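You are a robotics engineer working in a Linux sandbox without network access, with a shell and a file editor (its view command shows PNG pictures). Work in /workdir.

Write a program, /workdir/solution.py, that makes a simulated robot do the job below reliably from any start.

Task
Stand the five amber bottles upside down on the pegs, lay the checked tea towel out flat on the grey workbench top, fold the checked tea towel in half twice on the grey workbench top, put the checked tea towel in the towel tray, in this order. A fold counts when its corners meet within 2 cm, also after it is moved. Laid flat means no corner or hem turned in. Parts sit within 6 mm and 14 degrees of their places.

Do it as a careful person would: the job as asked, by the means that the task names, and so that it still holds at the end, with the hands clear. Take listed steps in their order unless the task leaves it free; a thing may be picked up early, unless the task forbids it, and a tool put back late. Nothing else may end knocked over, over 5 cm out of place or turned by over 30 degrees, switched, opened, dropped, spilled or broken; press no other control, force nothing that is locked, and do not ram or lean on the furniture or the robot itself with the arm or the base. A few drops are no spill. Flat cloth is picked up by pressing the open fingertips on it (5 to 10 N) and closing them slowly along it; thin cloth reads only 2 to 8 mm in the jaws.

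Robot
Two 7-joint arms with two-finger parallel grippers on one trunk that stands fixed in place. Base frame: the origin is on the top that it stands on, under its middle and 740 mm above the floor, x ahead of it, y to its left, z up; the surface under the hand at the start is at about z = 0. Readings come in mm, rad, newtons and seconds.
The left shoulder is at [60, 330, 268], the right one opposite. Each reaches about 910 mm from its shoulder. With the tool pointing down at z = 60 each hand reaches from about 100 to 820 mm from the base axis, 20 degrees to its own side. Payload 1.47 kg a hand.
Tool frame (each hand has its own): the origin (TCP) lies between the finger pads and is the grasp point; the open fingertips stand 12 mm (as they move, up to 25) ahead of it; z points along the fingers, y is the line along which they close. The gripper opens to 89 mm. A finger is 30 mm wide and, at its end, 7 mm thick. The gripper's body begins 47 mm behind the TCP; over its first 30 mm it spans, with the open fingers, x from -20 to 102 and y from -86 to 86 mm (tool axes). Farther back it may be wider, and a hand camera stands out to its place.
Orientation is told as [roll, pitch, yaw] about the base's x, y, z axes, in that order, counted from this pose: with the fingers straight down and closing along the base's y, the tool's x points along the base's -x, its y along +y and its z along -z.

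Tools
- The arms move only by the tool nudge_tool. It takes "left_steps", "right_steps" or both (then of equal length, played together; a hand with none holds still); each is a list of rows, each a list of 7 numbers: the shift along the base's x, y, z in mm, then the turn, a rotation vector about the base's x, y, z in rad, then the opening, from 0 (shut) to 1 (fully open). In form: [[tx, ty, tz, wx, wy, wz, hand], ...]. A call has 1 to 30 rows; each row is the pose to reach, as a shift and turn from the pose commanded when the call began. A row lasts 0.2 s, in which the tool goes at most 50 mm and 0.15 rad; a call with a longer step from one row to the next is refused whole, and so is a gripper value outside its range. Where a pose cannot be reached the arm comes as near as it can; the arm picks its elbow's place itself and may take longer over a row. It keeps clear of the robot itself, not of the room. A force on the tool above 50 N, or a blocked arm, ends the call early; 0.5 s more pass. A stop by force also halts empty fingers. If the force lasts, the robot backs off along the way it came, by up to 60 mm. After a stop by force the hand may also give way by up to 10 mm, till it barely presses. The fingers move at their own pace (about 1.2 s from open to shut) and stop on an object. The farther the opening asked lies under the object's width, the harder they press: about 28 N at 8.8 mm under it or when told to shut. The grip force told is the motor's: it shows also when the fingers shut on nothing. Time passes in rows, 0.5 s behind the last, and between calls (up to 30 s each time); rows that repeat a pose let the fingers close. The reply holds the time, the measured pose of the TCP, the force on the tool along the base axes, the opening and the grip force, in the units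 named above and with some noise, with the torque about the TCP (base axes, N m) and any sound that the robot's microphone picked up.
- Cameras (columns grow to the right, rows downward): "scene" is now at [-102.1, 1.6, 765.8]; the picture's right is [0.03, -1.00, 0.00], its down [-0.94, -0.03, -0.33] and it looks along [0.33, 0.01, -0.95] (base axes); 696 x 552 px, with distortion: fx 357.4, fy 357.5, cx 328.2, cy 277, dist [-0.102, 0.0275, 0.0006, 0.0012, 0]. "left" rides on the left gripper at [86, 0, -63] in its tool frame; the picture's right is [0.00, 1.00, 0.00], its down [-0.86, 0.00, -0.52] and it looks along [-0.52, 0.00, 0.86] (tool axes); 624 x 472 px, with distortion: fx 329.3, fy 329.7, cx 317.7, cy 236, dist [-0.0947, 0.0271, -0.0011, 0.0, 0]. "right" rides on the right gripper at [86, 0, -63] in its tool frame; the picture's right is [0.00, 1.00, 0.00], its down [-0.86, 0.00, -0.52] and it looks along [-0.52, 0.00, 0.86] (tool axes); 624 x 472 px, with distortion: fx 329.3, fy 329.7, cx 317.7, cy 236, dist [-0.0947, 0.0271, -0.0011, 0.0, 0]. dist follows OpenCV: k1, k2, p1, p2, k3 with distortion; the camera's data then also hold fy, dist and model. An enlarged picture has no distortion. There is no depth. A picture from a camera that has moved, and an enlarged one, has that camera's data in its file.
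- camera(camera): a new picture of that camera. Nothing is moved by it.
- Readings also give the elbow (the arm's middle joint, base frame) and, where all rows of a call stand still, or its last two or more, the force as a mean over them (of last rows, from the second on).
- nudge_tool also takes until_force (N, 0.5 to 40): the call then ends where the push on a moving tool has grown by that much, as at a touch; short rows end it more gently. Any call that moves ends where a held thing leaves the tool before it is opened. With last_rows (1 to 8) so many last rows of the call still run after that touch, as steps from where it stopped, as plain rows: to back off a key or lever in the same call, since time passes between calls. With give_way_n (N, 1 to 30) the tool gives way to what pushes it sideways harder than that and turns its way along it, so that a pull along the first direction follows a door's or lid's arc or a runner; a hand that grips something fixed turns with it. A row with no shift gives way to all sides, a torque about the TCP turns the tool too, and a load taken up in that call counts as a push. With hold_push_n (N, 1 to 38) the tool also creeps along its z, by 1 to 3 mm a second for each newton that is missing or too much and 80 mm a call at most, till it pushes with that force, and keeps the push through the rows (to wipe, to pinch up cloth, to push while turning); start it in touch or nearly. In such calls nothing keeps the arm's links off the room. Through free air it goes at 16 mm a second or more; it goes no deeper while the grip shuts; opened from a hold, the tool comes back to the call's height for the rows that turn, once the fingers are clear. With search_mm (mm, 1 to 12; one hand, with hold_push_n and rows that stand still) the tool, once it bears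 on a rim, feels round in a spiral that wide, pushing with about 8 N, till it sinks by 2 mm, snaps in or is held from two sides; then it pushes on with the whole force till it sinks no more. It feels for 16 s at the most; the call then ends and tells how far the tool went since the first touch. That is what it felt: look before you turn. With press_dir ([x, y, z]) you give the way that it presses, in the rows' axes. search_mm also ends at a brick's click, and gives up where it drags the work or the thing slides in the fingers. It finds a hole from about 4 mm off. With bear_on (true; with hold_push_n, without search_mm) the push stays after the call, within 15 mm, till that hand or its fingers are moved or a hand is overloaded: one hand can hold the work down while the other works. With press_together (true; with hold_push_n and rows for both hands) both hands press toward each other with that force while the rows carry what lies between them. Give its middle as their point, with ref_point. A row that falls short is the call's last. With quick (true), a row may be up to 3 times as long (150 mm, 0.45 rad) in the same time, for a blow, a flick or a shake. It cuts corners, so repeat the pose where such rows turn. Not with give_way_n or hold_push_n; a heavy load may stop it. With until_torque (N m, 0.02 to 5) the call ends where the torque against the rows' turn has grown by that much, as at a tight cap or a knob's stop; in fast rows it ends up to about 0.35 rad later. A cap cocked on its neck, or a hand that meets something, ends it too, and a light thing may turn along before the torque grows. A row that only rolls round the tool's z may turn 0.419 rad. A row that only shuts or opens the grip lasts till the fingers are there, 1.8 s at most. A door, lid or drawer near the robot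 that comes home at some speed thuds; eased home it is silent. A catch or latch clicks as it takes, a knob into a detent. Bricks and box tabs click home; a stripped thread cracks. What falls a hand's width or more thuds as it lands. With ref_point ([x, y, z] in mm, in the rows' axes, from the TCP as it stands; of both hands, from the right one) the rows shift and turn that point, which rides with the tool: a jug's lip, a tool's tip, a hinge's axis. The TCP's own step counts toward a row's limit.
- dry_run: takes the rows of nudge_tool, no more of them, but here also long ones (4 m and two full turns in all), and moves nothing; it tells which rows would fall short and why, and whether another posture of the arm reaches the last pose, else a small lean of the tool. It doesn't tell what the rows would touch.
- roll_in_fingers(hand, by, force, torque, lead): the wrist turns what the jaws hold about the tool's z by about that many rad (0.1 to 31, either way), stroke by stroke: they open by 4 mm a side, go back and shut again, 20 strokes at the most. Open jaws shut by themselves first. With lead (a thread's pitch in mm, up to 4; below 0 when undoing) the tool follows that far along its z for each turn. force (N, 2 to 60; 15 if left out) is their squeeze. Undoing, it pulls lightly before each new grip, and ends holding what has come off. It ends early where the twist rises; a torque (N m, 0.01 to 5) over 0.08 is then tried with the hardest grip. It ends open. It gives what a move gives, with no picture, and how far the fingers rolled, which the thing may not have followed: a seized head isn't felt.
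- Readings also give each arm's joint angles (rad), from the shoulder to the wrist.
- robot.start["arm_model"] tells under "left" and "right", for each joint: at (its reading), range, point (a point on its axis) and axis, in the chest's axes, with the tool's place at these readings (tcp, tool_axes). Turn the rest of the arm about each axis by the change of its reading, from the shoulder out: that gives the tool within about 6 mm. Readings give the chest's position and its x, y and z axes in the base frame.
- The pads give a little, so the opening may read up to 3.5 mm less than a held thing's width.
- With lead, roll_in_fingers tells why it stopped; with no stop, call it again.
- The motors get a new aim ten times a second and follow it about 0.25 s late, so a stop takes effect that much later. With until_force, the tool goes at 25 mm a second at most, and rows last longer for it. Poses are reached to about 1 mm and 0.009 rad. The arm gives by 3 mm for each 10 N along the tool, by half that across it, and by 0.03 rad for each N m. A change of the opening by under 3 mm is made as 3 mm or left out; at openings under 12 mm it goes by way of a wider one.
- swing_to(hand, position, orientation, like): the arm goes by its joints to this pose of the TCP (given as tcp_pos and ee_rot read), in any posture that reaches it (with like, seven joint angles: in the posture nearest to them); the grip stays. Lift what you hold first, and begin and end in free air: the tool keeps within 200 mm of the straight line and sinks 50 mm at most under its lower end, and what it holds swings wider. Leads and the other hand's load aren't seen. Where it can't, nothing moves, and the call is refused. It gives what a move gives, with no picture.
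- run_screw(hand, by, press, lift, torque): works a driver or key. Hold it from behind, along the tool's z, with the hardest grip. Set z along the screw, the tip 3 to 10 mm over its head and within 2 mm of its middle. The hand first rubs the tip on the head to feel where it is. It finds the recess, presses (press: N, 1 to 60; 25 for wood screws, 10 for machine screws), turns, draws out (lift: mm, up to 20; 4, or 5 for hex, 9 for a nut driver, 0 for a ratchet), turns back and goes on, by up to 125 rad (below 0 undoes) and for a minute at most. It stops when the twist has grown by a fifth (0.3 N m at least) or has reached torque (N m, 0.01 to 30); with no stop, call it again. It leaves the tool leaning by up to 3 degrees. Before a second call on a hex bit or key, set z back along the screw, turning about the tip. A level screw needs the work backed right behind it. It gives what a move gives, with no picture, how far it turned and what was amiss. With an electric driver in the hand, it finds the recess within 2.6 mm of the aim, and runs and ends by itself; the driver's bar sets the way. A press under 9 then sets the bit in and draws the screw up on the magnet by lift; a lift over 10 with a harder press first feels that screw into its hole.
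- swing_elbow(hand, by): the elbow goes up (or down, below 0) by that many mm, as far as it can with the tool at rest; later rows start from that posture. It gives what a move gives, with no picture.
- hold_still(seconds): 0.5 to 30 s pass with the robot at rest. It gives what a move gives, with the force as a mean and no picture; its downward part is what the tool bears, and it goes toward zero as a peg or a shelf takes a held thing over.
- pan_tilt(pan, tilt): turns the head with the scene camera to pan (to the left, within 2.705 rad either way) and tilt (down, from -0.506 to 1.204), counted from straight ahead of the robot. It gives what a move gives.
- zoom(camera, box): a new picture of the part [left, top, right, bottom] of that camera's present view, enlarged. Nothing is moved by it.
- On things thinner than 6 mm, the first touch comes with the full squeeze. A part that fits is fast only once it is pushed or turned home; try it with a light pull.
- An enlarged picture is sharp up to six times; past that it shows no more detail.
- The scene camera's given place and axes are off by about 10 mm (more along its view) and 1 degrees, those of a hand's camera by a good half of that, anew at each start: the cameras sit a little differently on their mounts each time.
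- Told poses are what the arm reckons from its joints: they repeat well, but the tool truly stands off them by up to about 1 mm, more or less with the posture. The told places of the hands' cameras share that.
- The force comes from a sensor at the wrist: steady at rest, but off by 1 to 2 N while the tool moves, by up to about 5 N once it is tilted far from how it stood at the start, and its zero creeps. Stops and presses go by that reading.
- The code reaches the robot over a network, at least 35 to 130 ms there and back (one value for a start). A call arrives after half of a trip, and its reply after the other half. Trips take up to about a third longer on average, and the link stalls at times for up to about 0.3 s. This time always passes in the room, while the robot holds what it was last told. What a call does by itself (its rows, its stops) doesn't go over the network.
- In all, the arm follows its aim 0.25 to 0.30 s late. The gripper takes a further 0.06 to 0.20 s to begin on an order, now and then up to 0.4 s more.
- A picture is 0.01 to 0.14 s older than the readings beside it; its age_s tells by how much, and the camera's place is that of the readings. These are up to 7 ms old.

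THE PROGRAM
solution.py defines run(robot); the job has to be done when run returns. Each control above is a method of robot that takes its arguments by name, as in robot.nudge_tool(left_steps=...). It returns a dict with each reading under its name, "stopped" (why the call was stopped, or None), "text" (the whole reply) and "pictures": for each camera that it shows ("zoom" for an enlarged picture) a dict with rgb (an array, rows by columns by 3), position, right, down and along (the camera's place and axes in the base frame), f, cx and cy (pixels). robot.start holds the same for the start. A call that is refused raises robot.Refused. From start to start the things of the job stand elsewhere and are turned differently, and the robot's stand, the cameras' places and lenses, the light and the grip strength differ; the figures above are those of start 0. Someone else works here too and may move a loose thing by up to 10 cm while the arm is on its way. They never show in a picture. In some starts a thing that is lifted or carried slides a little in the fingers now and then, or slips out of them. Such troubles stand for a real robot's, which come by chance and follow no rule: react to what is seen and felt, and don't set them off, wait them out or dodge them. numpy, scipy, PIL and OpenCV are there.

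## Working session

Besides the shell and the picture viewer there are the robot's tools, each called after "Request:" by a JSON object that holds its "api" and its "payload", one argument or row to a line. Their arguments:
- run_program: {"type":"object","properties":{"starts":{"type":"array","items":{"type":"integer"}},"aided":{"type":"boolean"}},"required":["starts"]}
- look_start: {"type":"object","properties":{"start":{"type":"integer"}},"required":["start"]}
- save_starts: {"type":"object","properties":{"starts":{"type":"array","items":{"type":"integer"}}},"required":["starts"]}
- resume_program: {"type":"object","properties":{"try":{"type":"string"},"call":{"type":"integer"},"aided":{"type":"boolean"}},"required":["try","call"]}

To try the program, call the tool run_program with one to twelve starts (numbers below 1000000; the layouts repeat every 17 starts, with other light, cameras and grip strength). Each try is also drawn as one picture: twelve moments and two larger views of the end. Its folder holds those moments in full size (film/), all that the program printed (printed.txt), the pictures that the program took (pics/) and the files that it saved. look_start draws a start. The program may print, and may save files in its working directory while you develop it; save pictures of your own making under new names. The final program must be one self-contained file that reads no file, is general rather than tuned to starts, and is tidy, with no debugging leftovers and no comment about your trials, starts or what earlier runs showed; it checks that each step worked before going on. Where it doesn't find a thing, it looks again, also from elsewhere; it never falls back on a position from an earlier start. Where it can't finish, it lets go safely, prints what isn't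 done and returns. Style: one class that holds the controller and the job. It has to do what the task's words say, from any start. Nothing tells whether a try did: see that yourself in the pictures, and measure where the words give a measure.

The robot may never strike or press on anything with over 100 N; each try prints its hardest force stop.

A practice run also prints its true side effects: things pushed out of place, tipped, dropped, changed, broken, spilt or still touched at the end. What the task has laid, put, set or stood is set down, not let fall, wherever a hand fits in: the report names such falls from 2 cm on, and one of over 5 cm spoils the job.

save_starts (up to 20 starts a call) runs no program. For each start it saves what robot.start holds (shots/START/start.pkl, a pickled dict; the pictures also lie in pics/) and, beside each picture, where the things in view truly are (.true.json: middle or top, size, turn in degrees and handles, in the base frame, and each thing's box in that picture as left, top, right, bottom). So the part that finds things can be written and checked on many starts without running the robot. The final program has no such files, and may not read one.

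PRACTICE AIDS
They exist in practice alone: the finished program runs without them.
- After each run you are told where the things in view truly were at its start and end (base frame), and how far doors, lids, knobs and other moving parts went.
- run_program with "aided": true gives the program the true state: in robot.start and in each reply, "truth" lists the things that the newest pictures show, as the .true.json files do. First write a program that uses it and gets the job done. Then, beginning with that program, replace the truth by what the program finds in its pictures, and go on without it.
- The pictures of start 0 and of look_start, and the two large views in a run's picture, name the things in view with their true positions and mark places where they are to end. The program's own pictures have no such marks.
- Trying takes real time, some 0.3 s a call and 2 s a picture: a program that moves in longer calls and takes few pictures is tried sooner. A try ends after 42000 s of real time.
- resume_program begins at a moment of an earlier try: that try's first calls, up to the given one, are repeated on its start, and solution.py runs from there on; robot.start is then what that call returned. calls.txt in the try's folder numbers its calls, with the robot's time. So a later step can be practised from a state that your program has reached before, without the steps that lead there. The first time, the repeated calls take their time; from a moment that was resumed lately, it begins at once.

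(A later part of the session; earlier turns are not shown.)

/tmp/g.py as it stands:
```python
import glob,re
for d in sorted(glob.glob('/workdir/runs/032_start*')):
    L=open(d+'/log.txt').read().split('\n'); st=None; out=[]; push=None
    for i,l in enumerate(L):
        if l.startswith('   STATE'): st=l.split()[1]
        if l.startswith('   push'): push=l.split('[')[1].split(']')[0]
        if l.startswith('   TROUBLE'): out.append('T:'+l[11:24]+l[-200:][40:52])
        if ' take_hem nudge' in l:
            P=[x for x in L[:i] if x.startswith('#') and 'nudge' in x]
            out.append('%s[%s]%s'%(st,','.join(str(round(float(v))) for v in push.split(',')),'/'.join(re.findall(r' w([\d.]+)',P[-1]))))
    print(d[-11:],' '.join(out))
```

Request:
{"api": "run_program", "payload": {
  "starts": [102,103,105,106,108,109,110,111,112,114,115,118]
}}

```text
start 102: the program ran to its end; ended at 926 s after 463 calls; force stops 0; side effects: none; picture: runs/032_start102/film.png
truly, at the start (base frame, mm): draining rack middle [277.0, -320.0, 52.0], turned -101.0 degrees; amber bottle middle [452.0, -396.0, 27.0], turned 91.0 degrees; amber bottle middle [451.0, -341.0, 27.0], turned 91.0 degrees; amber bottle middle [450.0, -289.0, 27.0], turned 91.0 degrees; amber bottle middle [449.0, -237.0, 27.0], turned 91.0 degrees; amber bottle middle [448.0, -188.0, 27.0], turned 91.0 degrees; checked tea towel middle [263.0, 110.0, 23.0], its own corners [[270.0, -31.0, 1.0], [325.0, 90.0, 2.0], [213.0, 196.0, 16.0], [191.0, 89.0, 1.0]], 26% lying open; grey workbench top top [123.0, 28.0, 0.0], turned 90.0 degrees; towel tray top [328.0, 337.0, 4.0], turned 106.0 degrees; rinsing board middle [376.0, -292.0, 8.0], turned 91.0 degrees; towel tray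 middle [328.0, 337.0, 13.0], turned 106.0 degrees
truly, at the end (base frame, mm): draining rack middle [277.0, -320.0, 52.0], turned -101.0 degrees; amber bottle middle [298.0, -217.0, 85.0], turned 116.0 degrees; amber bottle middle [286.0, -269.0, 85.0], turned 117.0 degrees; amber bottle middle [276.0, -320.0, 85.0], turned 117.0 degrees; amber bottle middle [268.0, -371.0, 85.0], turned 111.0 degrees; amber bottle middle [256.0, -421.0, 85.0], turned 44.0 degrees; checked tea towel middle [389.0, 349.0, 7.0], its own corners [[489.0, 265.0, 11.0], [496.0, 269.0, 11.0], [495.0, 267.0, 6.0], [492.0, 263.0, 5.0]], 27% lying open; grey workbench top top [123.0, 28.0, 0.0], turned 90.0 degrees; towel tray top [330.0, 337.0, 4.0], turned 106.0 degrees; rinsing board middle [376.0, -292.0, 8.0], turned 91.0 degrees; towel tray middle [330.0, 337.0, 13.0], turned 106.0 degrees
done

start 103: the program ran to its end; ended at 691 s after 364 calls; force stops 0; side effects: none; picture: runs/032_start103/film.png
truly, at the start (base frame, mm): draining rack middle [242.0, -357.0, 49.0], turned -90.0 degrees; amber bottle middle [464.0, -487.0, 27.0], turned 91.0 degrees; amber bottle middle [462.0, -432.0, 27.0], turned 91.0 degrees; amber bottle middle [461.0, -380.0, 27.0], turned 91.0 degrees; amber bottle middle [460.0, -328.0, 27.0], turned 91.0 degrees; amber bottle middle [459.0, -279.0, 27.0], turned 91.0 degrees; checked tea towel middle [263.0, 8.0, 21.0], its own corners [[270.0, -131.0, 1.0], [324.0, -11.0, 2.0], [210.0, 95.0, 1.0], [187.0, -40.0, 6.0]], 25% lying open; grey workbench top top [123.0, -72.0, 0.0], turned 90.0 degrees; towel tray top [302.0, 237.0, 4.0], turned 82.0 degrees; rinsing board middle [387.0, -383.0, 8.0], turned 91.0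 degrees; towel tray middle [302.0, 237.0, 13.0], turned 82.0 degrees; painted t-shirt middle [160.0, -656.0, 32.0], its own corners (two of the hem, then the upper outer ends) [[239.0, -652.0, 1.0], [167.0, -660.0, 1.0], [111.0, -558.0, 1.0], [215.0, -733.0, 1.0]], the middle of its top edge [76.0, -634.0, 5.0], 21% lying open
truly, at the end (base frame, mm): draining rack middle [242.0, -356.0, 49.0], turned -90.0 degrees; amber bottle middle [230.0, -461.0, 81.0], turned 44.0 degrees; amber bottle middle [230.0, -407.0, 81.0], turned 56.0 degrees; amber bottle middle [231.0, -356.0, 81.0], turned 57.0 degrees; amber bottle middle [229.0, -304.0, 81.0], turned 66.0 degrees; amber bottle middle [231.0, -253.0, 82.0], turned 93.0 degrees; checked tea towel middle [354.0, 230.0, 7.0], its own corners [[404.0, 109.0, 10.0], [407.0, 107.0, 8.0], [406.0, 106.0, 6.0], [403.0, 107.0, 5.0]], 27% lying open; grey workbench top top [123.0, -72.0, 0.0], turned 90.0 degrees; towel tray top [301.0, 237.0, 4.0], turned 82.0 degrees; rinsing board middle [387.0, -383.0, 8.0], turned 91.0 degrees; towel tray middle [301.0, 237.0, 13.0], turned 82.0 degrees
done

start 105: the program ran to its end; ended at 609 s after 329 calls; force stops 0; side effects: none; picture: runs/032_start105/film.png
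truly, at the start (base frame, mm): draining rack middle [264.0, -240.0, 52.0], turned 164.0 degrees; amber bottle middle [453.0, -377.0, 27.0], turned 87.0 degrees; amber bottle middle [456.0, -322.0, 27.0], turned 87.0 degrees; amber bottle middle [459.0, -270.0, 27.0], turned 87.0 degrees; amber bottle middle [462.0, -218.0, 27.0], turned 87.0 degrees; amber bottle middle [465.0, -169.0, 27.0], turned 87.0 degrees; checked tea towel middle [261.0, 110.0, 19.0], its own corners [[270.0, -32.0, 1.0], [325.0, 89.0, 2.0], [210.0, 199.0, 1.0], [190.0, 66.0, 1.0]], 27% lying open; grey workbench top top [123.0, 28.0, 0.0], turned 90.0 degrees; towel tray top [324.0, 399.0, 4.0], turned 91.0 degrees; rinsing board middle [385.0, -267.0, 8.0], turned 87.0 degrees; towel tray middle [324.0, 399.0, 13.0], turned 91.0 degrees
truly, at the end (base frame, mm): draining rack middle [264.0, -240.0, 51.0], turned 164.0 degrees; amber bottle middle [162.0, -213.0, 85.0], turned 125.0 degrees; amber bottle middle [212.0, -227.0, 85.0], turned 129.0 degrees; amber bottle middle [263.0, -241.0, 85.0], turned 125.0 degrees; amber bottle middle [313.0, -255.0, 85.0], turned 112.0 degrees; amber bottle middle [362.0, -269.0, 85.0], turned 90.0 degrees; checked tea towel middle [380.0, 415.0, 8.0], its own corners [[456.0, 306.0, 5.0], [460.0, 309.0, 6.0], [459.0, 307.0, 16.0], [455.0, 311.0, 16.0]], 26% lying open; grey workbench top top [123.0, 28.0, 0.0], turned 90.0 degrees; towel tray top [324.0, 418.0, 4.0], turned 90.0 degrees; rinsing board middle [385.0, -267.0, 8.0], turned 87.0 degrees; towel tray middle [324.0, 418.0, 13.0], turned 90.0 degrees
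done

start 106: the program ran to its end; ended at 1058 s after 491 calls; force stops 0; side effects: none; picture: runs/032_start106/film.png
truly, at the start (base frame, mm): draining rack middle [242.0, -185.0, 52.0], turned -79.0 degrees; amber bottle middle [372.0, -376.0, 27.0], turned 81.0 degrees; amber bottle middle [381.0, -322.0, 27.0], turned 81.0 degrees; amber bottle middle [389.0, -270.0, 27.0], turned 81.0 degrees; amber bottle middle [398.0, -219.0, 27.0], turned 81.0 degrees; amber bottle middle [405.0, -171.0, 27.0], turned 81.0 degrees; checked tea towel middle [261.0, 110.0, 19.0], its own corners [[270.0, -32.0, 1.0], [325.0, 89.0, 2.0], [211.0, 198.0, 1.0], [188.0, 65.0, 2.0]], 27% lying open; grey workbench top top [123.0, 28.0, 0.0], turned 90.0 degrees; towel tray top [313.0, 382.0, 4.0], turned 101.0 degrees; rinsing board middle [316.0, -260.0, 8.0], turned 81.0 degrees; towel tray middle [313.0, 382.0, 13.0], turned 101.0 degrees
truly, at the end (base frame, mm): draining rack middle [242.0, -185.0, 52.0], turned -79.0 degrees; amber bottle middle [262.0, -287.0, 85.0], turned 91.0 degrees; amber bottle middle [251.0, -237.0, 85.0], turned 90.0 degrees; amber bottle middle [243.0, -185.0, 85.0], turned 48.0 degrees; amber bottle middle [232.0, -134.0, 85.0], turned 66.0 degrees; amber bottle middle [221.0, -84.0, 85.0], turned 127.0 degrees; checked tea towel middle [375.0, 381.0, 9.0], its own corners [[446.0, 271.0, 8.0], [444.0, 269.0, 9.0], [448.0, 266.0, 6.0], [459.0, 278.0, 5.0]], 26% lying open; grey workbench top top [123.0, 28.0, 0.0], turned 90.0 degrees; towel tray top [312.0, 384.0, 4.0], turned 90.0 degrees; towel tray middle [312.0, 384.0, 13.0], turned 90.0 degrees; rinsing board middle [316.0, -260.0, 8.0], turned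 81.0 degrees
done

start 108: the program ran to its end; ended at 1274 s after 567 calls; force stops 0; side effects: towel tray was pushed out of place; tea towel is still touched; picture: runs/032_start108/film.png
truly, at the start (base frame, mm): draining rack middle [248.0, -208.0, 52.0], turned 81.0 degrees; amber bottle middle [425.0, -388.0, 27.0], turned 88.0 degrees; amber bottle middle [427.0, -333.0, 27.0], turned 88.0 degrees; amber bottle middle [429.0, -281.0, 27.0], turned 88.0 degrees; amber bottle middle [431.0, -229.0, 27.0], turned 88.0 degrees; amber bottle middle [433.0, -180.0, 27.0], turned 88.0 degrees; checked tea towel middle [265.0, 106.0, 23.0], its own corners [[269.0, -32.0, 1.0], [325.0, 91.0, 2.0], [207.0, 201.0, 16.0], [185.0, 74.0, 1.0]], 22% lying open; grey workbench top top [123.0, 28.0, 0.0], turned 90.0 degrees; towel tray top [311.0, 337.0, 4.0], turned 99.0 degrees; rinsing board middle [355.0, -279.0, 8.0], turned 88.0 degrees; towel tray middle [311.0, 337.0, 13.0], turned 99.0 degrees
truly, at the end (base frame, mm): draining rack middle [248.0, -208.0, 52.0], turned 81.0 degrees; amber bottle middle [232.0, -311.0, 85.0], turned 61.0 degrees; amber bottle middle [240.0, -260.0, 85.0], turned 135.0 degrees; amber bottle middle [249.0, -208.0, 85.0], turned 132.0 degrees; amber bottle middle [255.0, -157.0, 85.0], turned 140.0 degrees; amber bottle middle [265.0, -105.0, 85.0], turned 127.0 degrees; checked tea towel middle [512.0, 201.0, 98.0], its own corners [[335.0, 194.0, 12.0], [581.0, 254.0, 276.0], [608.0, 222.0, 245.0], [418.0, 160.0, 2.0]], 25% lying open; grey workbench top top [123.0, 28.0, 0.0], turned 90.0 degrees; towel tray top [310.0, 465.0, 4.0], turned 90.0 degrees; rinsing board middle [355.0, -279.0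, 8.0], turned 88.0 degrees; towel tray middle [310.0, 465.0, 13.0], turned 90.0 degrees
w("scene", self.call("zoom", camera="scene", box=[int(value) for value in box])["pictures"]["zoom"])
                              ~~~~~~~~~^^^^^^^^^^^^^^^^^^^^^^^^^^^^^^^^^^^^^^^^^^^^^^^^^^^^^^^^^^^
  File "solution.py", line 1822, in _dev_call
    if t - BEGAN > 60 * MINUTES: raise TimeoutError('dev limit')
                                 ^^^^^^^^^^^^^^^^^^^^^^^^^^^^^^^
TimeoutError: dev limit

start 109: the program ran to its end; ended at 1423 s after 700 calls; force stops 0; side effects: tea towel is still touched; picture: runs/032_start109/film.png
truly, at the start (base frame, mm): draining rack middle [299.0, -253.0, 52.0], turned 112.0 degrees; amber bottle middle [445.0, -392.0, 27.0], turned 96.0 degrees; amber bottle middle [440.0, -337.0, 27.0], turned 96.0 degrees; amber bottle middle [435.0, -285.0, 27.0], turned 96.0 degrees; amber bottle middle [430.0, -233.0, 27.0], turned 96.0 degrees; amber bottle middle [425.0, -185.0, 27.0], turned 96.0 degrees; checked tea towel middle [261.0, 110.0, 19.0], its own corners [[270.0, -32.0, 1.0], [325.0, 89.0, 2.0], [210.0, 199.0, 1.0], [190.0, 66.0, 1.0]], 27% lying open; grey workbench top top [123.0, 28.0, 0.0], turned 90.0 degrees; towel tray top [360.0, 373.0, 4.0], turned 87.0 degrees; rinsing board middle [361.0, -294.0, 8.0], turned 96.0 degrees; towel tray middle [360.0, 373.0, 13.0], turned 87.0 degrees
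truly, at the end (base frame, mm): draining rack middle [299.0, -253.0, 52.0], turned 112.0 degrees; amber bottle middle [336.0, -350.0, 85.0], turned 64.0 degrees; amber bottle middle [318.0, -301.0, 85.0], turned 74.0 degrees; amber bottle middle [297.0, -253.0, 85.0], turned 89.0 degrees; amber bottle middle [280.0, -205.0, 85.0], turned 83.0 degrees; amber bottle middle [260.0, -157.0, 85.0], turned 111.0 degrees; checked tea towel middle [586.0, 215.0, 101.0], its own corners [[600.0, 279.0, 104.0], [593.0, 265.0, 88.0], [630.0, 171.0, -75.0], [648.0, 226.0, -65.0]], 10% lying open; grey workbench top top [123.0, 28.0, 0.0], turned 90.0 degrees; towel tray top [359.0, 421.0, 4.0], turned 90.0 degrees; rinsing board middle [362.0, -294.0, 8.0], turned 96.0 degrees; towel tray middle [359.0, 421.0, 13.0], turned 90.0 degrees
trying again, as the towel's edge was missed
trying again, as no trailing corner was caught
trying again, as no trailing corner was caught
trying again, as no trailing corner was caught
trying again, as no trailing corner was caught
w("scene", self.call("zoom", camera="scene", box=[int(value) for value in box])["pictures"]["zoom"])
                              ~~~~~~~~~^^^^^^^^^^^^^^^^^^^^^^^^^^^^^^^^^^^^^^^^^^^^^^^^^^^^^^^^^^^
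  File "solution.py", line 1822, in _dev_call
    if t - BEGAN > 60 * MINUTES: raise TimeoutError('dev limit')
                                 ^^^^^^^^^^^^^^^^^^^^^^^^^^^^^^^
TimeoutError: dev limit

start 110: the program ran to its end; ended at 695 s after 345 calls; force stops 0; side effects: none; picture: runs/032_start110/film.png
truly, at the start (base frame, mm): draining rack middle [240.0, -384.0, 50.0], turned -96.0 degrees; amber bottle middle [453.0, -493.0, 27.0], turned 91.0 degrees; amber bottle middle [452.0, -438.0, 27.0], turned 91.0 degrees; amber bottle middle [451.0, -386.0, 27.0], turned 91.0 degrees; amber bottle middle [450.0, -334.0, 27.0], turned 91.0 degrees; amber bottle middle [449.0, -285.0, 27.0], turned 91.0 degrees; checked tea towel middle [261.0, 10.0, 19.0], its own corners [[270.0, -132.0, 1.0], [325.0, -11.0, 2.0], [210.0, 99.0, 1.0], [189.0, -33.0, 1.0]], 27% lying open; grey workbench top top [123.0, -72.0, 0.0], turned 90.0 degrees; towel tray top [307.0, 286.0, 4.0], turned 85.0 degrees; painted t-shirt middle [160.0, -656.0, 32.0], its own corners (two of the hem, then the upper outer ends) [[239.0, -652.0, 1.0], [167.0, -660.0, 1.0], [111.0, -558.0, 1.0], [215.0, -733.0, 1.0]], the middle of its top edge [76.0, -634.0, 5.0], 21% lying open
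truly, at the end (base frame, mm): draining rack middle [239.0, -384.0, 50.0], turned -96.0 degrees; amber bottle middle [218.0, -488.0, 81.0], turned 36.0 degrees; amber bottle middle [224.0, -437.0, 82.0], turned 132.0 degrees; amber bottle middle [228.0, -385.0, 83.0], turned 115.0 degrees; amber bottle middle [234.0, -334.0, 84.0], turned 133.0 degrees; amber bottle middle [241.0, -282.0, 85.0], turned 118.0 degrees; checked tea towel middle [360.0, 300.0, 11.0], its own corners [[430.0, 183.0, 17.0], [430.0, 205.0, 20.0], [378.0, 310.0, 5.0], [421.0, 194.0, 5.0]], 25% lying open; grey workbench top top [123.0, -72.0, 0.0], turned 90.0 degrees; towel tray top [305.0, 296.0, 4.0], turned 90.0 degrees; rinsing board middle [377.0, -389.0, 8.0], turned 91.0 degrees; towel tray middle [305.0, 296.0, 13.0], turned 90.0 degrees
done

start 111: the program ran to its end; ended at 1362 s after 648 calls; force stops 0; side effects: none; picture: runs/032_start111/film.png
truly, at the start (base frame, mm): draining rack middle [281.0, -339.0, 52.0], turned 104.0 degrees; amber bottle middle [456.0, -404.0, 27.0], turned 94.0 degrees; amber bottle middle [452.0, -349.0, 27.0], turned 94.0 degrees; amber bottle middle [448.0, -297.0, 27.0], turned 94.0 degrees; amber bottle middle [444.0, -245.0, 27.0], turned 94.0 degrees; amber bottle middle [441.0, -196.0, 27.0], turned 94.0 degrees; checked tea towel middle [261.0, 110.0, 19.0], its own corners [[270.0, -32.0, 1.0], [325.0, 89.0, 2.0], [210.0, 199.0, 1.0], [190.0, 66.0, 1.0]], 27% lying open; grey workbench top top [123.0, 28.0, 0.0], turned 90.0 degrees; towel tray top [347.0, 418.0, 4.0], turned 92.0 degrees; rinsing board middle [374.0, -304.0, 8.0], turned 94.0 degrees; towel tray middle [347.0, 418.0, 13.0], turned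 92.0 degrees
truly, at the end (base frame, mm): draining rack middle [281.0, -339.0, 52.0], turned 104.0 degrees; amber bottle middle [305.0, -440.0, 85.0], turned 55.0 degrees; amber bottle middle [293.0, -391.0, 85.0], turned 159.0 degrees; amber bottle middle [280.0, -341.0, 85.0], turned 156.0 degrees; amber bottle middle [270.0, -288.0, 85.0], turned 155.0 degrees; amber bottle middle [255.0, -238.0, 85.0], turned 141.0 degrees; checked tea towel middle [368.0, 36.0, 2.0], its own corners [[208.0, 147.0, 3.0], [210.0, 143.0, 1.0], [525.0, 149.0, 1.0], [510.0, 137.0, 3.0]], 52% lying open; grey workbench top top [123.0, 28.0, 0.0], turned 90.0 degrees; towel tray top [347.0, 418.0, 4.0], turned 92.0 degrees; rinsing board middle [374.0, -304.0, 8.0], turned 94.0 degrees; towel tray middle [347.0, 418.0, 13.0], turned 92.0 degrees
trying again, as a pose was out of reach
trying again, as the towel's edge was missed
trying again, as stopped in row 5 (right hand): the arm was blocked (arm near the robot's body); the commanded pose is now the measured one
trying again, as the towel's edge was missed
stopped, as the towel is not folded and in the tray
not done: spreading, folding and stowing the towel

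start 112: the program ran to its end; ended at 986 s after 467 calls; force stops 0; side effects: none; picture: runs/032_start112/film.png
truly, at the start (base frame, mm): draining rack middle [226.0, -207.0, 52.0], turned -173.0 degrees; amber bottle middle [418.0, -381.0, 27.0], turned 87.0 degrees; amber bottle middle [421.0, -326.0, 27.0], turned 87.0 degrees; amber bottle middle [423.0, -274.0, 27.0], turned 87.0 degrees; amber bottle middle [426.0, -222.0, 27.0], turned 87.0 degrees; amber bottle middle [428.0, -173.0, 27.0], turned 87.0 degrees; checked tea towel middle [263.0, 109.0, 22.0], its own corners [[271.0, -31.0, 1.0], [325.0, 91.0, 2.0], [214.0, 199.0, 14.0], [201.0, 62.0, 1.0]], 26% lying open; grey workbench top top [123.0, 28.0, 0.0], turned 90.0 degrees; towel tray top [340.0, 331.0, 4.0], turned 102.0 degrees; rinsing board middle [349.0, -272.0, 8.0], turned 87.0 degrees; towel tray middle [340.0, 331.0, 13.0], turned 102.0 degrees
truly, at the end (base frame, mm): draining rack middle [223.0, -207.0, 51.0], turned -173.0 degrees; amber bottle middle [118.0, -218.0, 78.0], turned 136.0 degrees; amber bottle middle [170.0, -212.0, 81.0], turned 147.0 degrees; amber bottle middle [222.0, -205.0, 85.0], turned 147.0 degrees; amber bottle middle [271.0, -202.0, 88.0], turned 162.0 degrees; amber bottle middle [322.0, -195.0, 92.0], turned 107.0 degrees; checked tea towel middle [401.0, 326.0, 8.0], its own corners [[484.0, 222.0, 6.0], [476.0, 217.0, 5.0], [476.0, 217.0, 16.0], [478.0, 221.0, 15.0]], 26% lying open; grey workbench top top [123.0, 28.0, 0.0], turned 90.0 degrees; towel tray top [341.0, 329.0, 4.0], turned 90.0 degrees; rinsing board middle [349.0, -272.0, 8.0], turned 87.0 degrees; towel tray middle [341.0, 329.0, 13.0], turned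 90.0 degrees
done

start 114: the program ran to its end; ended at 770 s after 379 calls; force stops 0; side effects: none; picture: runs/032_start114/film.png
truly, at the start (base frame, mm): draining rack middle [369.0, -359.0, 52.0], turned -86.0 degrees; amber bottle middle [464.0, -373.0, 27.0], turned 94.0 degrees; amber bottle middle [460.0, -318.0, 27.0], turned 94.0 degrees; amber bottle middle [457.0, -266.0, 27.0], turned 94.0 degrees; amber bottle middle [453.0, -214.0, 27.0], turned 94.0 degrees; amber bottle middle [450.0, -165.0, 27.0], turned 94.0 degrees; checked tea towel middle [261.0, 110.0, 19.0], its own corners [[270.0, -32.0, 1.0], [325.0, 89.0, 2.0], [210.0, 199.0, 1.0], [190.0, 66.0, 1.0]], 27% lying open; grey workbench top top [123.0, 28.0, 0.0], turned 90.0 degrees; towel tray top [354.0, 383.0, 4.0], turned 95.0 degrees; rinsing board middle [383.0, -272.0, 8.0], turned 94.0 degrees; towel tray middle [354.0, 383.0, 13.0], turned 95.0 degrees
truly, at the end (base frame, mm): draining rack middle [369.0, -359.0, 52.0], turned -86.0 degrees; amber bottle middle [375.0, -462.0, 85.0], turned 52.0 degrees; amber bottle middle [371.0, -412.0, 85.0], turned 121.0 degrees; amber bottle middle [367.0, -361.0, 85.0], turned 133.0 degrees; amber bottle middle [366.0, -308.0, 85.0], turned 147.0 degrees; amber bottle middle [361.0, -256.0, 85.0], turned 128.0 degrees; checked tea towel middle [413.0, 385.0, 8.0], its own corners [[502.0, 285.0, 9.0], [481.0, 295.0, 10.0], [499.0, 284.0, 5.0], [501.0, 283.0, 7.0]], 26% lying open; grey workbench top top [123.0, 28.0, 0.0], turned 90.0 degrees; towel tray top [353.0, 384.0, 4.0], turned 95.0 degrees; rinsing board middle [383.0, -272.0, 8.0], turned 94.0 degrees; towel tray middle [353.0, 384.0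, 13.0], turned 95.0 degrees
trying again, as stopped in row 23 (right hand): the held thing left the tool; the commanded pose is now the measured one
done

start 115: the program ran to its end; ended at 642 s after 324 calls; force stops 0; side effects: none; picture: runs/032_start115/film.png
truly, at the start (base frame, mm): draining rack middle [227.0, -244.0, 52.0], turned -95.0 degrees; amber bottle middle [378.0, -404.0, 27.0], turned 82.0 degrees; amber bottle middle [386.0, -350.0, 27.0], turned 82.0 degrees; amber bottle middle [393.0, -298.0, 27.0], turned 82.0 degrees; amber bottle middle [401.0, -247.0, 27.0], turned 82.0 degrees; amber bottle middle [407.0, -198.0, 27.0], turned 82.0 degrees; checked tea towel middle [261.0, 110.0, 19.0], its own corners [[270.0, -32.0, 1.0], [325.0, 89.0, 2.0], [210.0, 199.0, 1.0], [190.0, 66.0, 1.0]], 27% lying open; grey workbench top top [123.0, 28.0, 0.0], turned 90.0 degrees; towel tray top [345.0, 426.0, 4.0], turned 91.0 degrees; rinsing board middle [320.0, -289.0, 8.0], turned 82.0 degrees; towel tray middle [345.0, 426.0, 13.0], turned 91.0 degrees
truly, at the end (base frame, mm): draining rack middle [227.0, -244.0, 52.0], turned -95.0 degrees; amber bottle middle [218.0, -347.0, 85.0], turned 61.0 degrees; amber bottle middle [223.0, -296.0, 85.0], turned 135.0 degrees; amber bottle middle [227.0, -245.0, 85.0], turned 139.0 degrees; amber bottle middle [230.0, -194.0, 85.0], turned 132.0 degrees; amber bottle middle [235.0, -141.0, 85.0], turned 126.0 degrees; checked tea towel middle [400.0, 427.0, 8.0], its own corners [[474.0, 322.0, 5.0], [477.0, 316.0, 6.0], [480.0, 314.0, 12.0], [476.0, 329.0, 15.0]], 26% lying open; grey workbench top top [123.0, 28.0, 0.0], turned 90.0 degrees; towel tray top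 [345.0, 426.0, 4.0], turned 91.0 degrees; towel tray middle [345.0, 426.0, 13.0], turned 91.0 degrees; rinsing board middle [320.0, -289.0, 8.0], turned 82.0 degrees
done

start 118: the program ran to its end; ended at 1563 s after 722 calls; force stops 0; side effects: towel tray was pushed out of place; picture: runs/032_start118/film.png
truly, at the start (base frame, mm): draining rack middle [256.0, -252.0, 52.0], turned 101.0 degrees; amber bottle middle [413.0, -369.0, 27.0], turned 82.0 degrees; amber bottle middle [421.0, -315.0, 27.0], turned 82.0 degrees; amber bottle middle [429.0, -263.0, 27.0], turned 82.0 degrees; amber bottle middle [436.0, -212.0, 27.0], turned 82.0 degrees; amber bottle middle [443.0, -163.0, 27.0], turned 82.0 degrees; checked tea towel middle [261.0, 110.0, 19.0], its own corners [[270.0, -32.0, 1.0], [325.0, 89.0, 2.0], [210.0, 199.0, 1.0], [190.0, 66.0, 1.0]], 27% lying open; grey workbench top top [123.0, 28.0, 0.0], turned 90.0 degrees; towel tray top [328.0, 350.0, 4.0], turned 79.0 degrees; rinsing board middle [355.0, -254.0, 8.0], turned 82.0 degrees; towel tray middle [328.0, 350.0, 13.0], turned 79.0 degrees
truly, at the end (base frame, mm): draining rack middle [255.0, -251.0, 52.0], turned 101.0 degrees; amber bottle middle [235.0, -149.0, 85.0], turned 128.0 degrees; amber bottle middle [244.0, -200.0, 85.0], turned 51.0 degrees; amber bottle middle [254.0, -250.0, 85.0], turned 72.0 degrees; amber bottle middle [265.0, -301.0, 85.0], turned 80.0 degrees; amber bottle middle [276.0, -353.0, 85.0], turned 62.0 degrees; checked tea towel middle [280.0, 71.0, 1.0], its own corners [[503.0, -88.0, 5.0], [111.0, -82.0, 8.0], [110.0, 230.0, 3.0], [491.0, 216.0, 10.0]], 93% lying open; grey workbench top top [123.0, 28.0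, 0.0], turned 90.0 degrees; towel tray top [324.0, 423.0, 4.0], turned 90.0 degrees; rinsing board middle [355.0, -254.0, 8.0], turned 82.0 degrees; towel tray middle [324.0, 423.0, 13.0], turned 90.0 degrees
trying again, as a pose was out of reach
trying again, as a pose was out of reach
tion.py", line 679, in attempt_swing
    self.swing(hand, pose)
    ~~~~~~~~~~^^^^^^^^^^^^
  File "solution.py", line 670, in swing
    self.call("swing_to", **goal)
    ~~~~~~~~~^^^^^^^^^^^^^^^^^^^^
  File "solution.py", line 1822, in _dev_call
    if t - BEGAN > 60 * MINUTES: raise TimeoutError('dev limit')
                                 ^^^^^^^^^^^^^^^^^^^^^^^^^^^^^^^
TimeoutError: dev limit
```

```bash
cd /workdir; for k in 102 103 105 106 108 109 110 111 112 114 115 118; do echo "== $k: $(grep -a 'STATE\|TROUBLE' runs/032_start$k/log.txt | sed 's/   STATE //; s/   TROUBLE / T:/' | cut -c1-22 | tr '\n' ' ') $(grep -a '^#' runs/032_start$k/log.txt | tail -1 | cut -c1-36) real $(grep -a '^#' runs/032_start$k/log.txt | grep -o ' r[0-9]* ' | tr -d 'r' | awk '{s+=$1} END {print s/60}')"; done; sed -i 's/03\[01\]/032/' /tmp/g.py; python3 /tmp/g.py; cat dev/ev.sh dev/p.sh
```

```text
== 102: 0 0 1 1 2 3 4 5 6  #463 find_tray zoom t=924.6 r2   real 104.367
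== 103: 0 1 1 2 3 4 5 6  #364 find_tray zoom t=689.5 r2   real 70
== 105: 0 1 2 3 4 5 6  #329 find_tray zoom t=607.9 r2   real 58.4167
== 106: 0 0 0 1 2 3 4 5 6  #491 find_tray zoom t=1055.9 r2   real 118.6
== 108: 0 0 0 0 1 0  #567 take_trailing nudge t=1273.7 r6 real 163.85
== 109: 0 1 2 3 4  T:the towel's edge wa 0 1 2 3 4 5 0  T:no trailing corner  0  T:no trailing corner  0  T:no trailing corner  0  T:no trailing corner  0  #700 take_trailing nudge t=1423.4 r5 real 164.267
== 110: 0 1 2 3 4 5 6  #345 find_tray zoom t=692.9 r2   real 71.25
== 111: 0 1 1 1 0  T:a pose was out of r 1  T:the towel's edge wa 1 1 0  T:stopped in row 5 (r 1 1 1 0 1 1 2  T:the towel's edge wa 1 1 2 3  #648 attempt_swing swing t=1362.0 r5 real 135.483
== 112: 0 0 1 2 3 4 5 6  #467 find_tray zoom t=984.9 r2   real 113.167
== 114: 0  T:stopped in row 23 ( 0 1 2 3 4 5 6  #379 find_tray zoom t=768.4 r2   real 82.05
== 115: 0 1 2 3 4 5 6  #324 see_towel zoom t=641.1 r2   real 68.2833
== 118: 0  T:a pose was out of r 0 1 1 1 0 1 1 1 0 1 1 1 0 1 1 1 0  T:a pose was out of r 1  #722 together nudge t=1562.7 r9  l[3 real 163.617
32_start102 1[13,16]1.9/1.9 1[18,17]1.9/1.9 2[14,14]1.9/1.9 4[16,18]2.4/2.4 5[22,22]4.3/4.1
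32_start103 1[13,15]2.1/2.1 1[12,14]2.1/2.1 2[12,13]2.1/2.1 4[18,19]2.7/2.3 5[21,21]4.4/3.1
32_start105 1[15,15]2.0/2.0 2[14,16]2.0/2.0 4[17,17]2.8/2.5 5[23,20]4.5/3.9
32_start106 1[14,18]2.0/2.0 2[19,16]2.0/2.0 4[17,19]2.8/2.8 5[21,23]4.4/4.4
32_start108 1[6,19]2.6/2.0
32_start109 1[11,13]2.0/2.0 2[14,15]2.0/2.0 T:the towel's e 1[30,14]2.0/2.0 2[20,20]2.0/2.0 4[15,17]2.8/2.5 5[24,23]4.5/2.5 T:no trailing c T:no trailing c T:no trailing c T:no trailing c
32_start110 1[16,14]2.6/1.9 2[15,17]1.9/3.2 4[19,15]2.6/3.2 5[21,22]4.5/3.2
32_start111 1[18,15]2.5/2.1 1[14,16]2.1/2.1 1[19,16]2.5/2.1 T:a pose was ou T:the towel's e 1[7,22]9.7/2.1 1[17,16]2.5/2.1 T:stopped in ro: the arm wa 1[7,16]11.2/2.1 1[17,17]2.5/2.1 1[11,15]2.1/2.1 1[15,13]2.1/2.1 1[19,17]2.1/2.1 T:the towel's e 1[20,19]2.1/11.2 1[13,14]2.1/2.1 2[18,13]2.1/2.1
32_start112 1[11,14]2.0/2.0 2[17,12]2.0/2.0 4[16,18]2.7/2.4 5[20,21]4.8/4.4
32_start114 T:stopped in ro): the held  1[11,13]2.0/2.0 2[18,17]2.0/2.0 4[18,19]2.7/2.4 5[20,18]4.4/4.4
32_start115 1[14,19]2.0/2.0 2[15,15]2.0/2.0 4[16,17]2.9/2.3 5[21,19]4.3/3.6
32_start118 T:a pose was ou 1[12,15]2.0/2.0 1[18,17]2.0/2.0 1[17,13]2.5/2.0 1[17,15]2.5/2.0 1[16,14]2.0/2.0 1[17,15]2.5/2.0 1[16,13]2.0/2.0 1[27,16]2.0/2.0 1[18,14]2.5/2.0 1[14,14]2.0/2.0 1[18,15]2.0/2.0 1[18,14]2.0/2.0 T:a pose was ou 1[16,13]2.0/2.0
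#!/bin/bash
# ev.sh run k : events only
grep "^   \(pinch\|diagonal\|short\|TROUBLE\|STATE\|straighten\|aim\|bench\|SPREAD\|lay\|try\)" /workdir/runs/$1_start$2/log.txt | sed 's/^   //; s/pinch \(.\)[a-z]* .*/p\1/; s/TROUBLE /!/; s/diagonal /D/; s/short /S/; s/STATE /=/; s/\.[0-9]*$//' | cut -c1-${3:-28} | tr '\n' ' '; echo
#!/bin/bash
# p.sh run k from to [cols]
awk -v a=$3 -v b=$4 '/^#/{n=substr($1,2)+0} n>=a&&n<=b' /workdir/runs/$1_start$2/log.txt | sed 's/ q\[[^]]*\]//g; s/the commanded pose.*far along as[^[]* \([lr]\[\)/\1/; s/the force on the tool changed by as much as was asked;/FORCE/; s/ r[0-9]* / /; s/\([0-9]\)\.\([0-9][0-9]\)[0-9]*/\1.\2/g' | cut -c1-${5:-200}
```

```bash
cd /workdir; for k in 118 111; do echo == $k; grep -a "   bench" runs/032_start$k/log.txt; awk '/^#/{n=$1} /^   state/{print n, $0}' runs/032_start$k/log.txt | cut -c1-190; done
```

```text
== 118
   bench 530.6 -110.0 72.0
#173    state 2 [[135, 23], [293, -18], [538, 113], [209, 253]] [164.0, 277.4, 356.9, 241.5] [16.0, -0.1, 183.2, 15.3]
#234    state 2 [[349, -80], [517, -93], [413, 201], [278, 150]] [169.3, 312.0, 145.2, 240.6] [45.2, 39.3, 3.9, 5.8]
#288    state 2 [[100, -81], [546, -76], [544, 247], [100, 200]] [446.6, 323.7, 446.3, 281.6] [28.9, 0.7, 24.7, 12.1]
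#303    state 2 [[44, -90], [500, -108], [511, 206], [57, 228]] [456.0, 314.7, 454.2, 317.9] [0.2, 13.8, -1.1, 21.3]
#322    state 2 [[41, -80], [494, -120], [519, 196], [65, 237]] [454.0, 317.0, 456.1, 317.9] [16.9, 2.2, 16.8, 1.4]
#342    state 2 [[76, -90], [499, -92], [503, 225], [77, 230]] [422.6, 316.3, 425.2, 320.2] [0.1, 6.2, 3.3, 1.2]
#387    state 2 [[87, -105], [540, -78], [505, 237], [94, 201]] [454.3, 316.9, 412.7, 306.6] [5.4, 3.3, 20.2, -0.5]
#407    state 2 [[75, -88], [499, -90], [503, 226], [80, 231]] [424.8, 316.5, 422.9, 319.2] [1.8, 4.0, 4.8, -0.8]
#426    state 2 [[64, -90], [518, -61], [500, 255], [45, 229]] [455.2, 316.8, 456.0, 320.3] [2.1, 0.8, 20.8, -0.5]
#445    state 2 [[76, -89], [501, -94], [504, 223], [80, 230]] [424.6, 317.0, 424.1, 318.9] [0.4, 2.8, 1.0, 0.4]
#515    state 2 [[103, -40], [547, -86], [505, 229], [77, 192]] [446.5, 318.3, 429.6, 233.6] [10.5, 17.1, 19.8, 15.8]
#534    state 2 [[61, -89], [518, -79], [515, 235], [62, 229]] [457.5, 314.4, 452.7, 318.0] [0.5, 4.8, 2.6, 15.5]
#557    state 2 [[65, -101], [520, -69], [500, 247], [45, 218]] [455.9, 316.6, 456.1, 320.5] [4.2, 0.1, 15.4, 0.5]
#577    state 2 [[77, -91], [500, -93], [501, 225], [77, 229]] [422.9, 317.3, 424.1, 319.8] [-0.3, 3.9, 1.0, 0.9]
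#639    state 2 [[115, 11], [543, -114], [535, 211], [162, 260]] [445.9, 325.8, 375.8, 253.1] [14.3, 19.2, 13.6, 1.7]
#658    state 2 [[74, -78], [499, -104], [518, 210], [96, 241]] [426.0, 315.4, 422.5, 319.4] [1.5, 4.3, 2.7, 0.1]
#677    state 2 [[67, -88], [517, -91], [530, 226], [63, 232]] [450.4, 316.9, 466.5, 320.1] [1.3, 1.0, 16.6, 2.6]
#696    state 2 [[43, -85], [497, -111], [517, 205], [62, 234]] [454.7, 316.6, 456.0, 319.5] [0.1, 2.9, 2.2, 13.3]
#706    state 2 [[43, -85], [497, -110], [517, 205], [62, 234]] [455.0, 316.5, 456.1, 319.4] [-0.5, 2.9, 1.9, 13.3]
== 111
   bench 533.6 -150.0 32.0
#166    state 2 [[134, 24], [293, -18], [546, 110], [212, 253]] [164.3, 283.5, 364.1, 241.4] [16.3, 0.2, 191.6, 15.3]
#268    state 2 [[89, -115], [537, -153], [552, 166], [96, 191]] [449.5, 318.6, 457.2, 306.1] [3.6, 4.4, 15.9, 6.8]
#287    state 2 [[66, -128], [523, -99], [507, 217], [53, 189]] [458.1, 315.9, 454.4, 317.2] [2.4, -0.5, 4.2, 14.7]
#306    state 2 [[67, -126], [525, -119], [518, 199], [62, 192]] [458.0, 317.8, 456.4, 318.7] [0.7, 2.7, 12.6, 0.8]
#325    state 2 [[45, -126], [504, -129], [508, 188], [54, 192]] [458.5, 317.5, 454.2, 317.9] [2.4, 2.3, 2.5, 12.2]
#343    state 2 [[46, -126], [504, -129], [508, 189], [53, 192]] [458.6, 317.8, 455.0, 317.9] [3.6, 2.7, 2.7, 12.5]
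#363    state 2 [[90, -131], [551, -127], [535, 189], [95, 187]] [460.1, 316.3, 440.0, 318.1] [3.5, 3.6, 2.7, 12.5]
#386    state 2 [[49, -125], [504, -150], [515, 168], [62, 189]] [456.7, 318.3, 453.8, 314.1] [1.7, 4.0, 10.3, 1.6]
#405    state 2 [[46, -125], [504, -125], [508, 191], [54, 191]] [458.0, 315.8, 454.6, 316.3] [2.3, 3.0, 2.4, 12.2]
#415    state 2 [[46, -125], [504, -125], [508, 191], [53, 191]] [457.7, 315.9, 455.0, 316.1] [2.3, 2.9, 3.4, 11.7]
#438    state 2 [[67, -127], [523, -114], [514, 204], [60, 188]] [456.9, 317.5, 453.8, 314.6] [1.6, 3.1, 10.3, 0.3]
#457    state 2 [[49, -129], [505, -136], [513, 182], [58, 187]] [456.2, 318.1, 454.6, 316.1] [0.9, 2.7, 2.0, 12.1]
#476    state 2 [[86, -126], [508, -126], [506, 191], [83, 191]] [422.1, 317.0, 423.0, 316.9] [2.0, 3.0, 10.1, -0.9]
#521    state 2 [[91, -117], [540, -134], [539, 185], [89, 186]] [449.6, 319.3, 450.0, 302.7] [-3.6, 4.8, 12.2, 7.9]
#540    state 2 [[49, -123], [506, -149], [521, 168], [67, 194]] [458.1, 317.4, 455.1, 318.0] [-0.2, 0.8, 2.6, 12.5]
#559    state 2 [[64, -127], [521, -130], [524, 188], [67, 192]] [457.3, 318.0, 456.8, 318.5] [1.1, 1.9, 9.2, 0.9]
#579    state 3 [[100, -132], [554, -125], [540, 188], [94, 188]] [453.9, 313.9, 445.9, 320.2] [0.9, 3.7, 12.0, 2.4]
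#598    state 2 [[82, -123], [506, -127], [508, 190], [84, 192]] [424.2, 317.8, 424.1, 316.0] [-0.6, 2.7, 3.1, -0.9]
#617    state 2 [[66, -126], [523, -128], [523, 189], [67, 192]] [456.6, 317.3, 456.5, 318.1] [1.0, 1.3, 9.6, 0.6]
#638    state 3 [[250, -137], [475, -142], [486, 177], [260, 184]] [225.7, 319.3, 225.6, 321.0] [0.1, 1.3, 0.0, 0.8]
```

```bash
cd /workdir; python3 dev/fl.py 032 4 s 118:288,303,322,342,407,426,534,557; cp /tmp/a.png /tmp/b.png; python3 dev/fl.py 032 4 s 111:268,287,306,325,386,476,559,598
```

```text
(no output)
```

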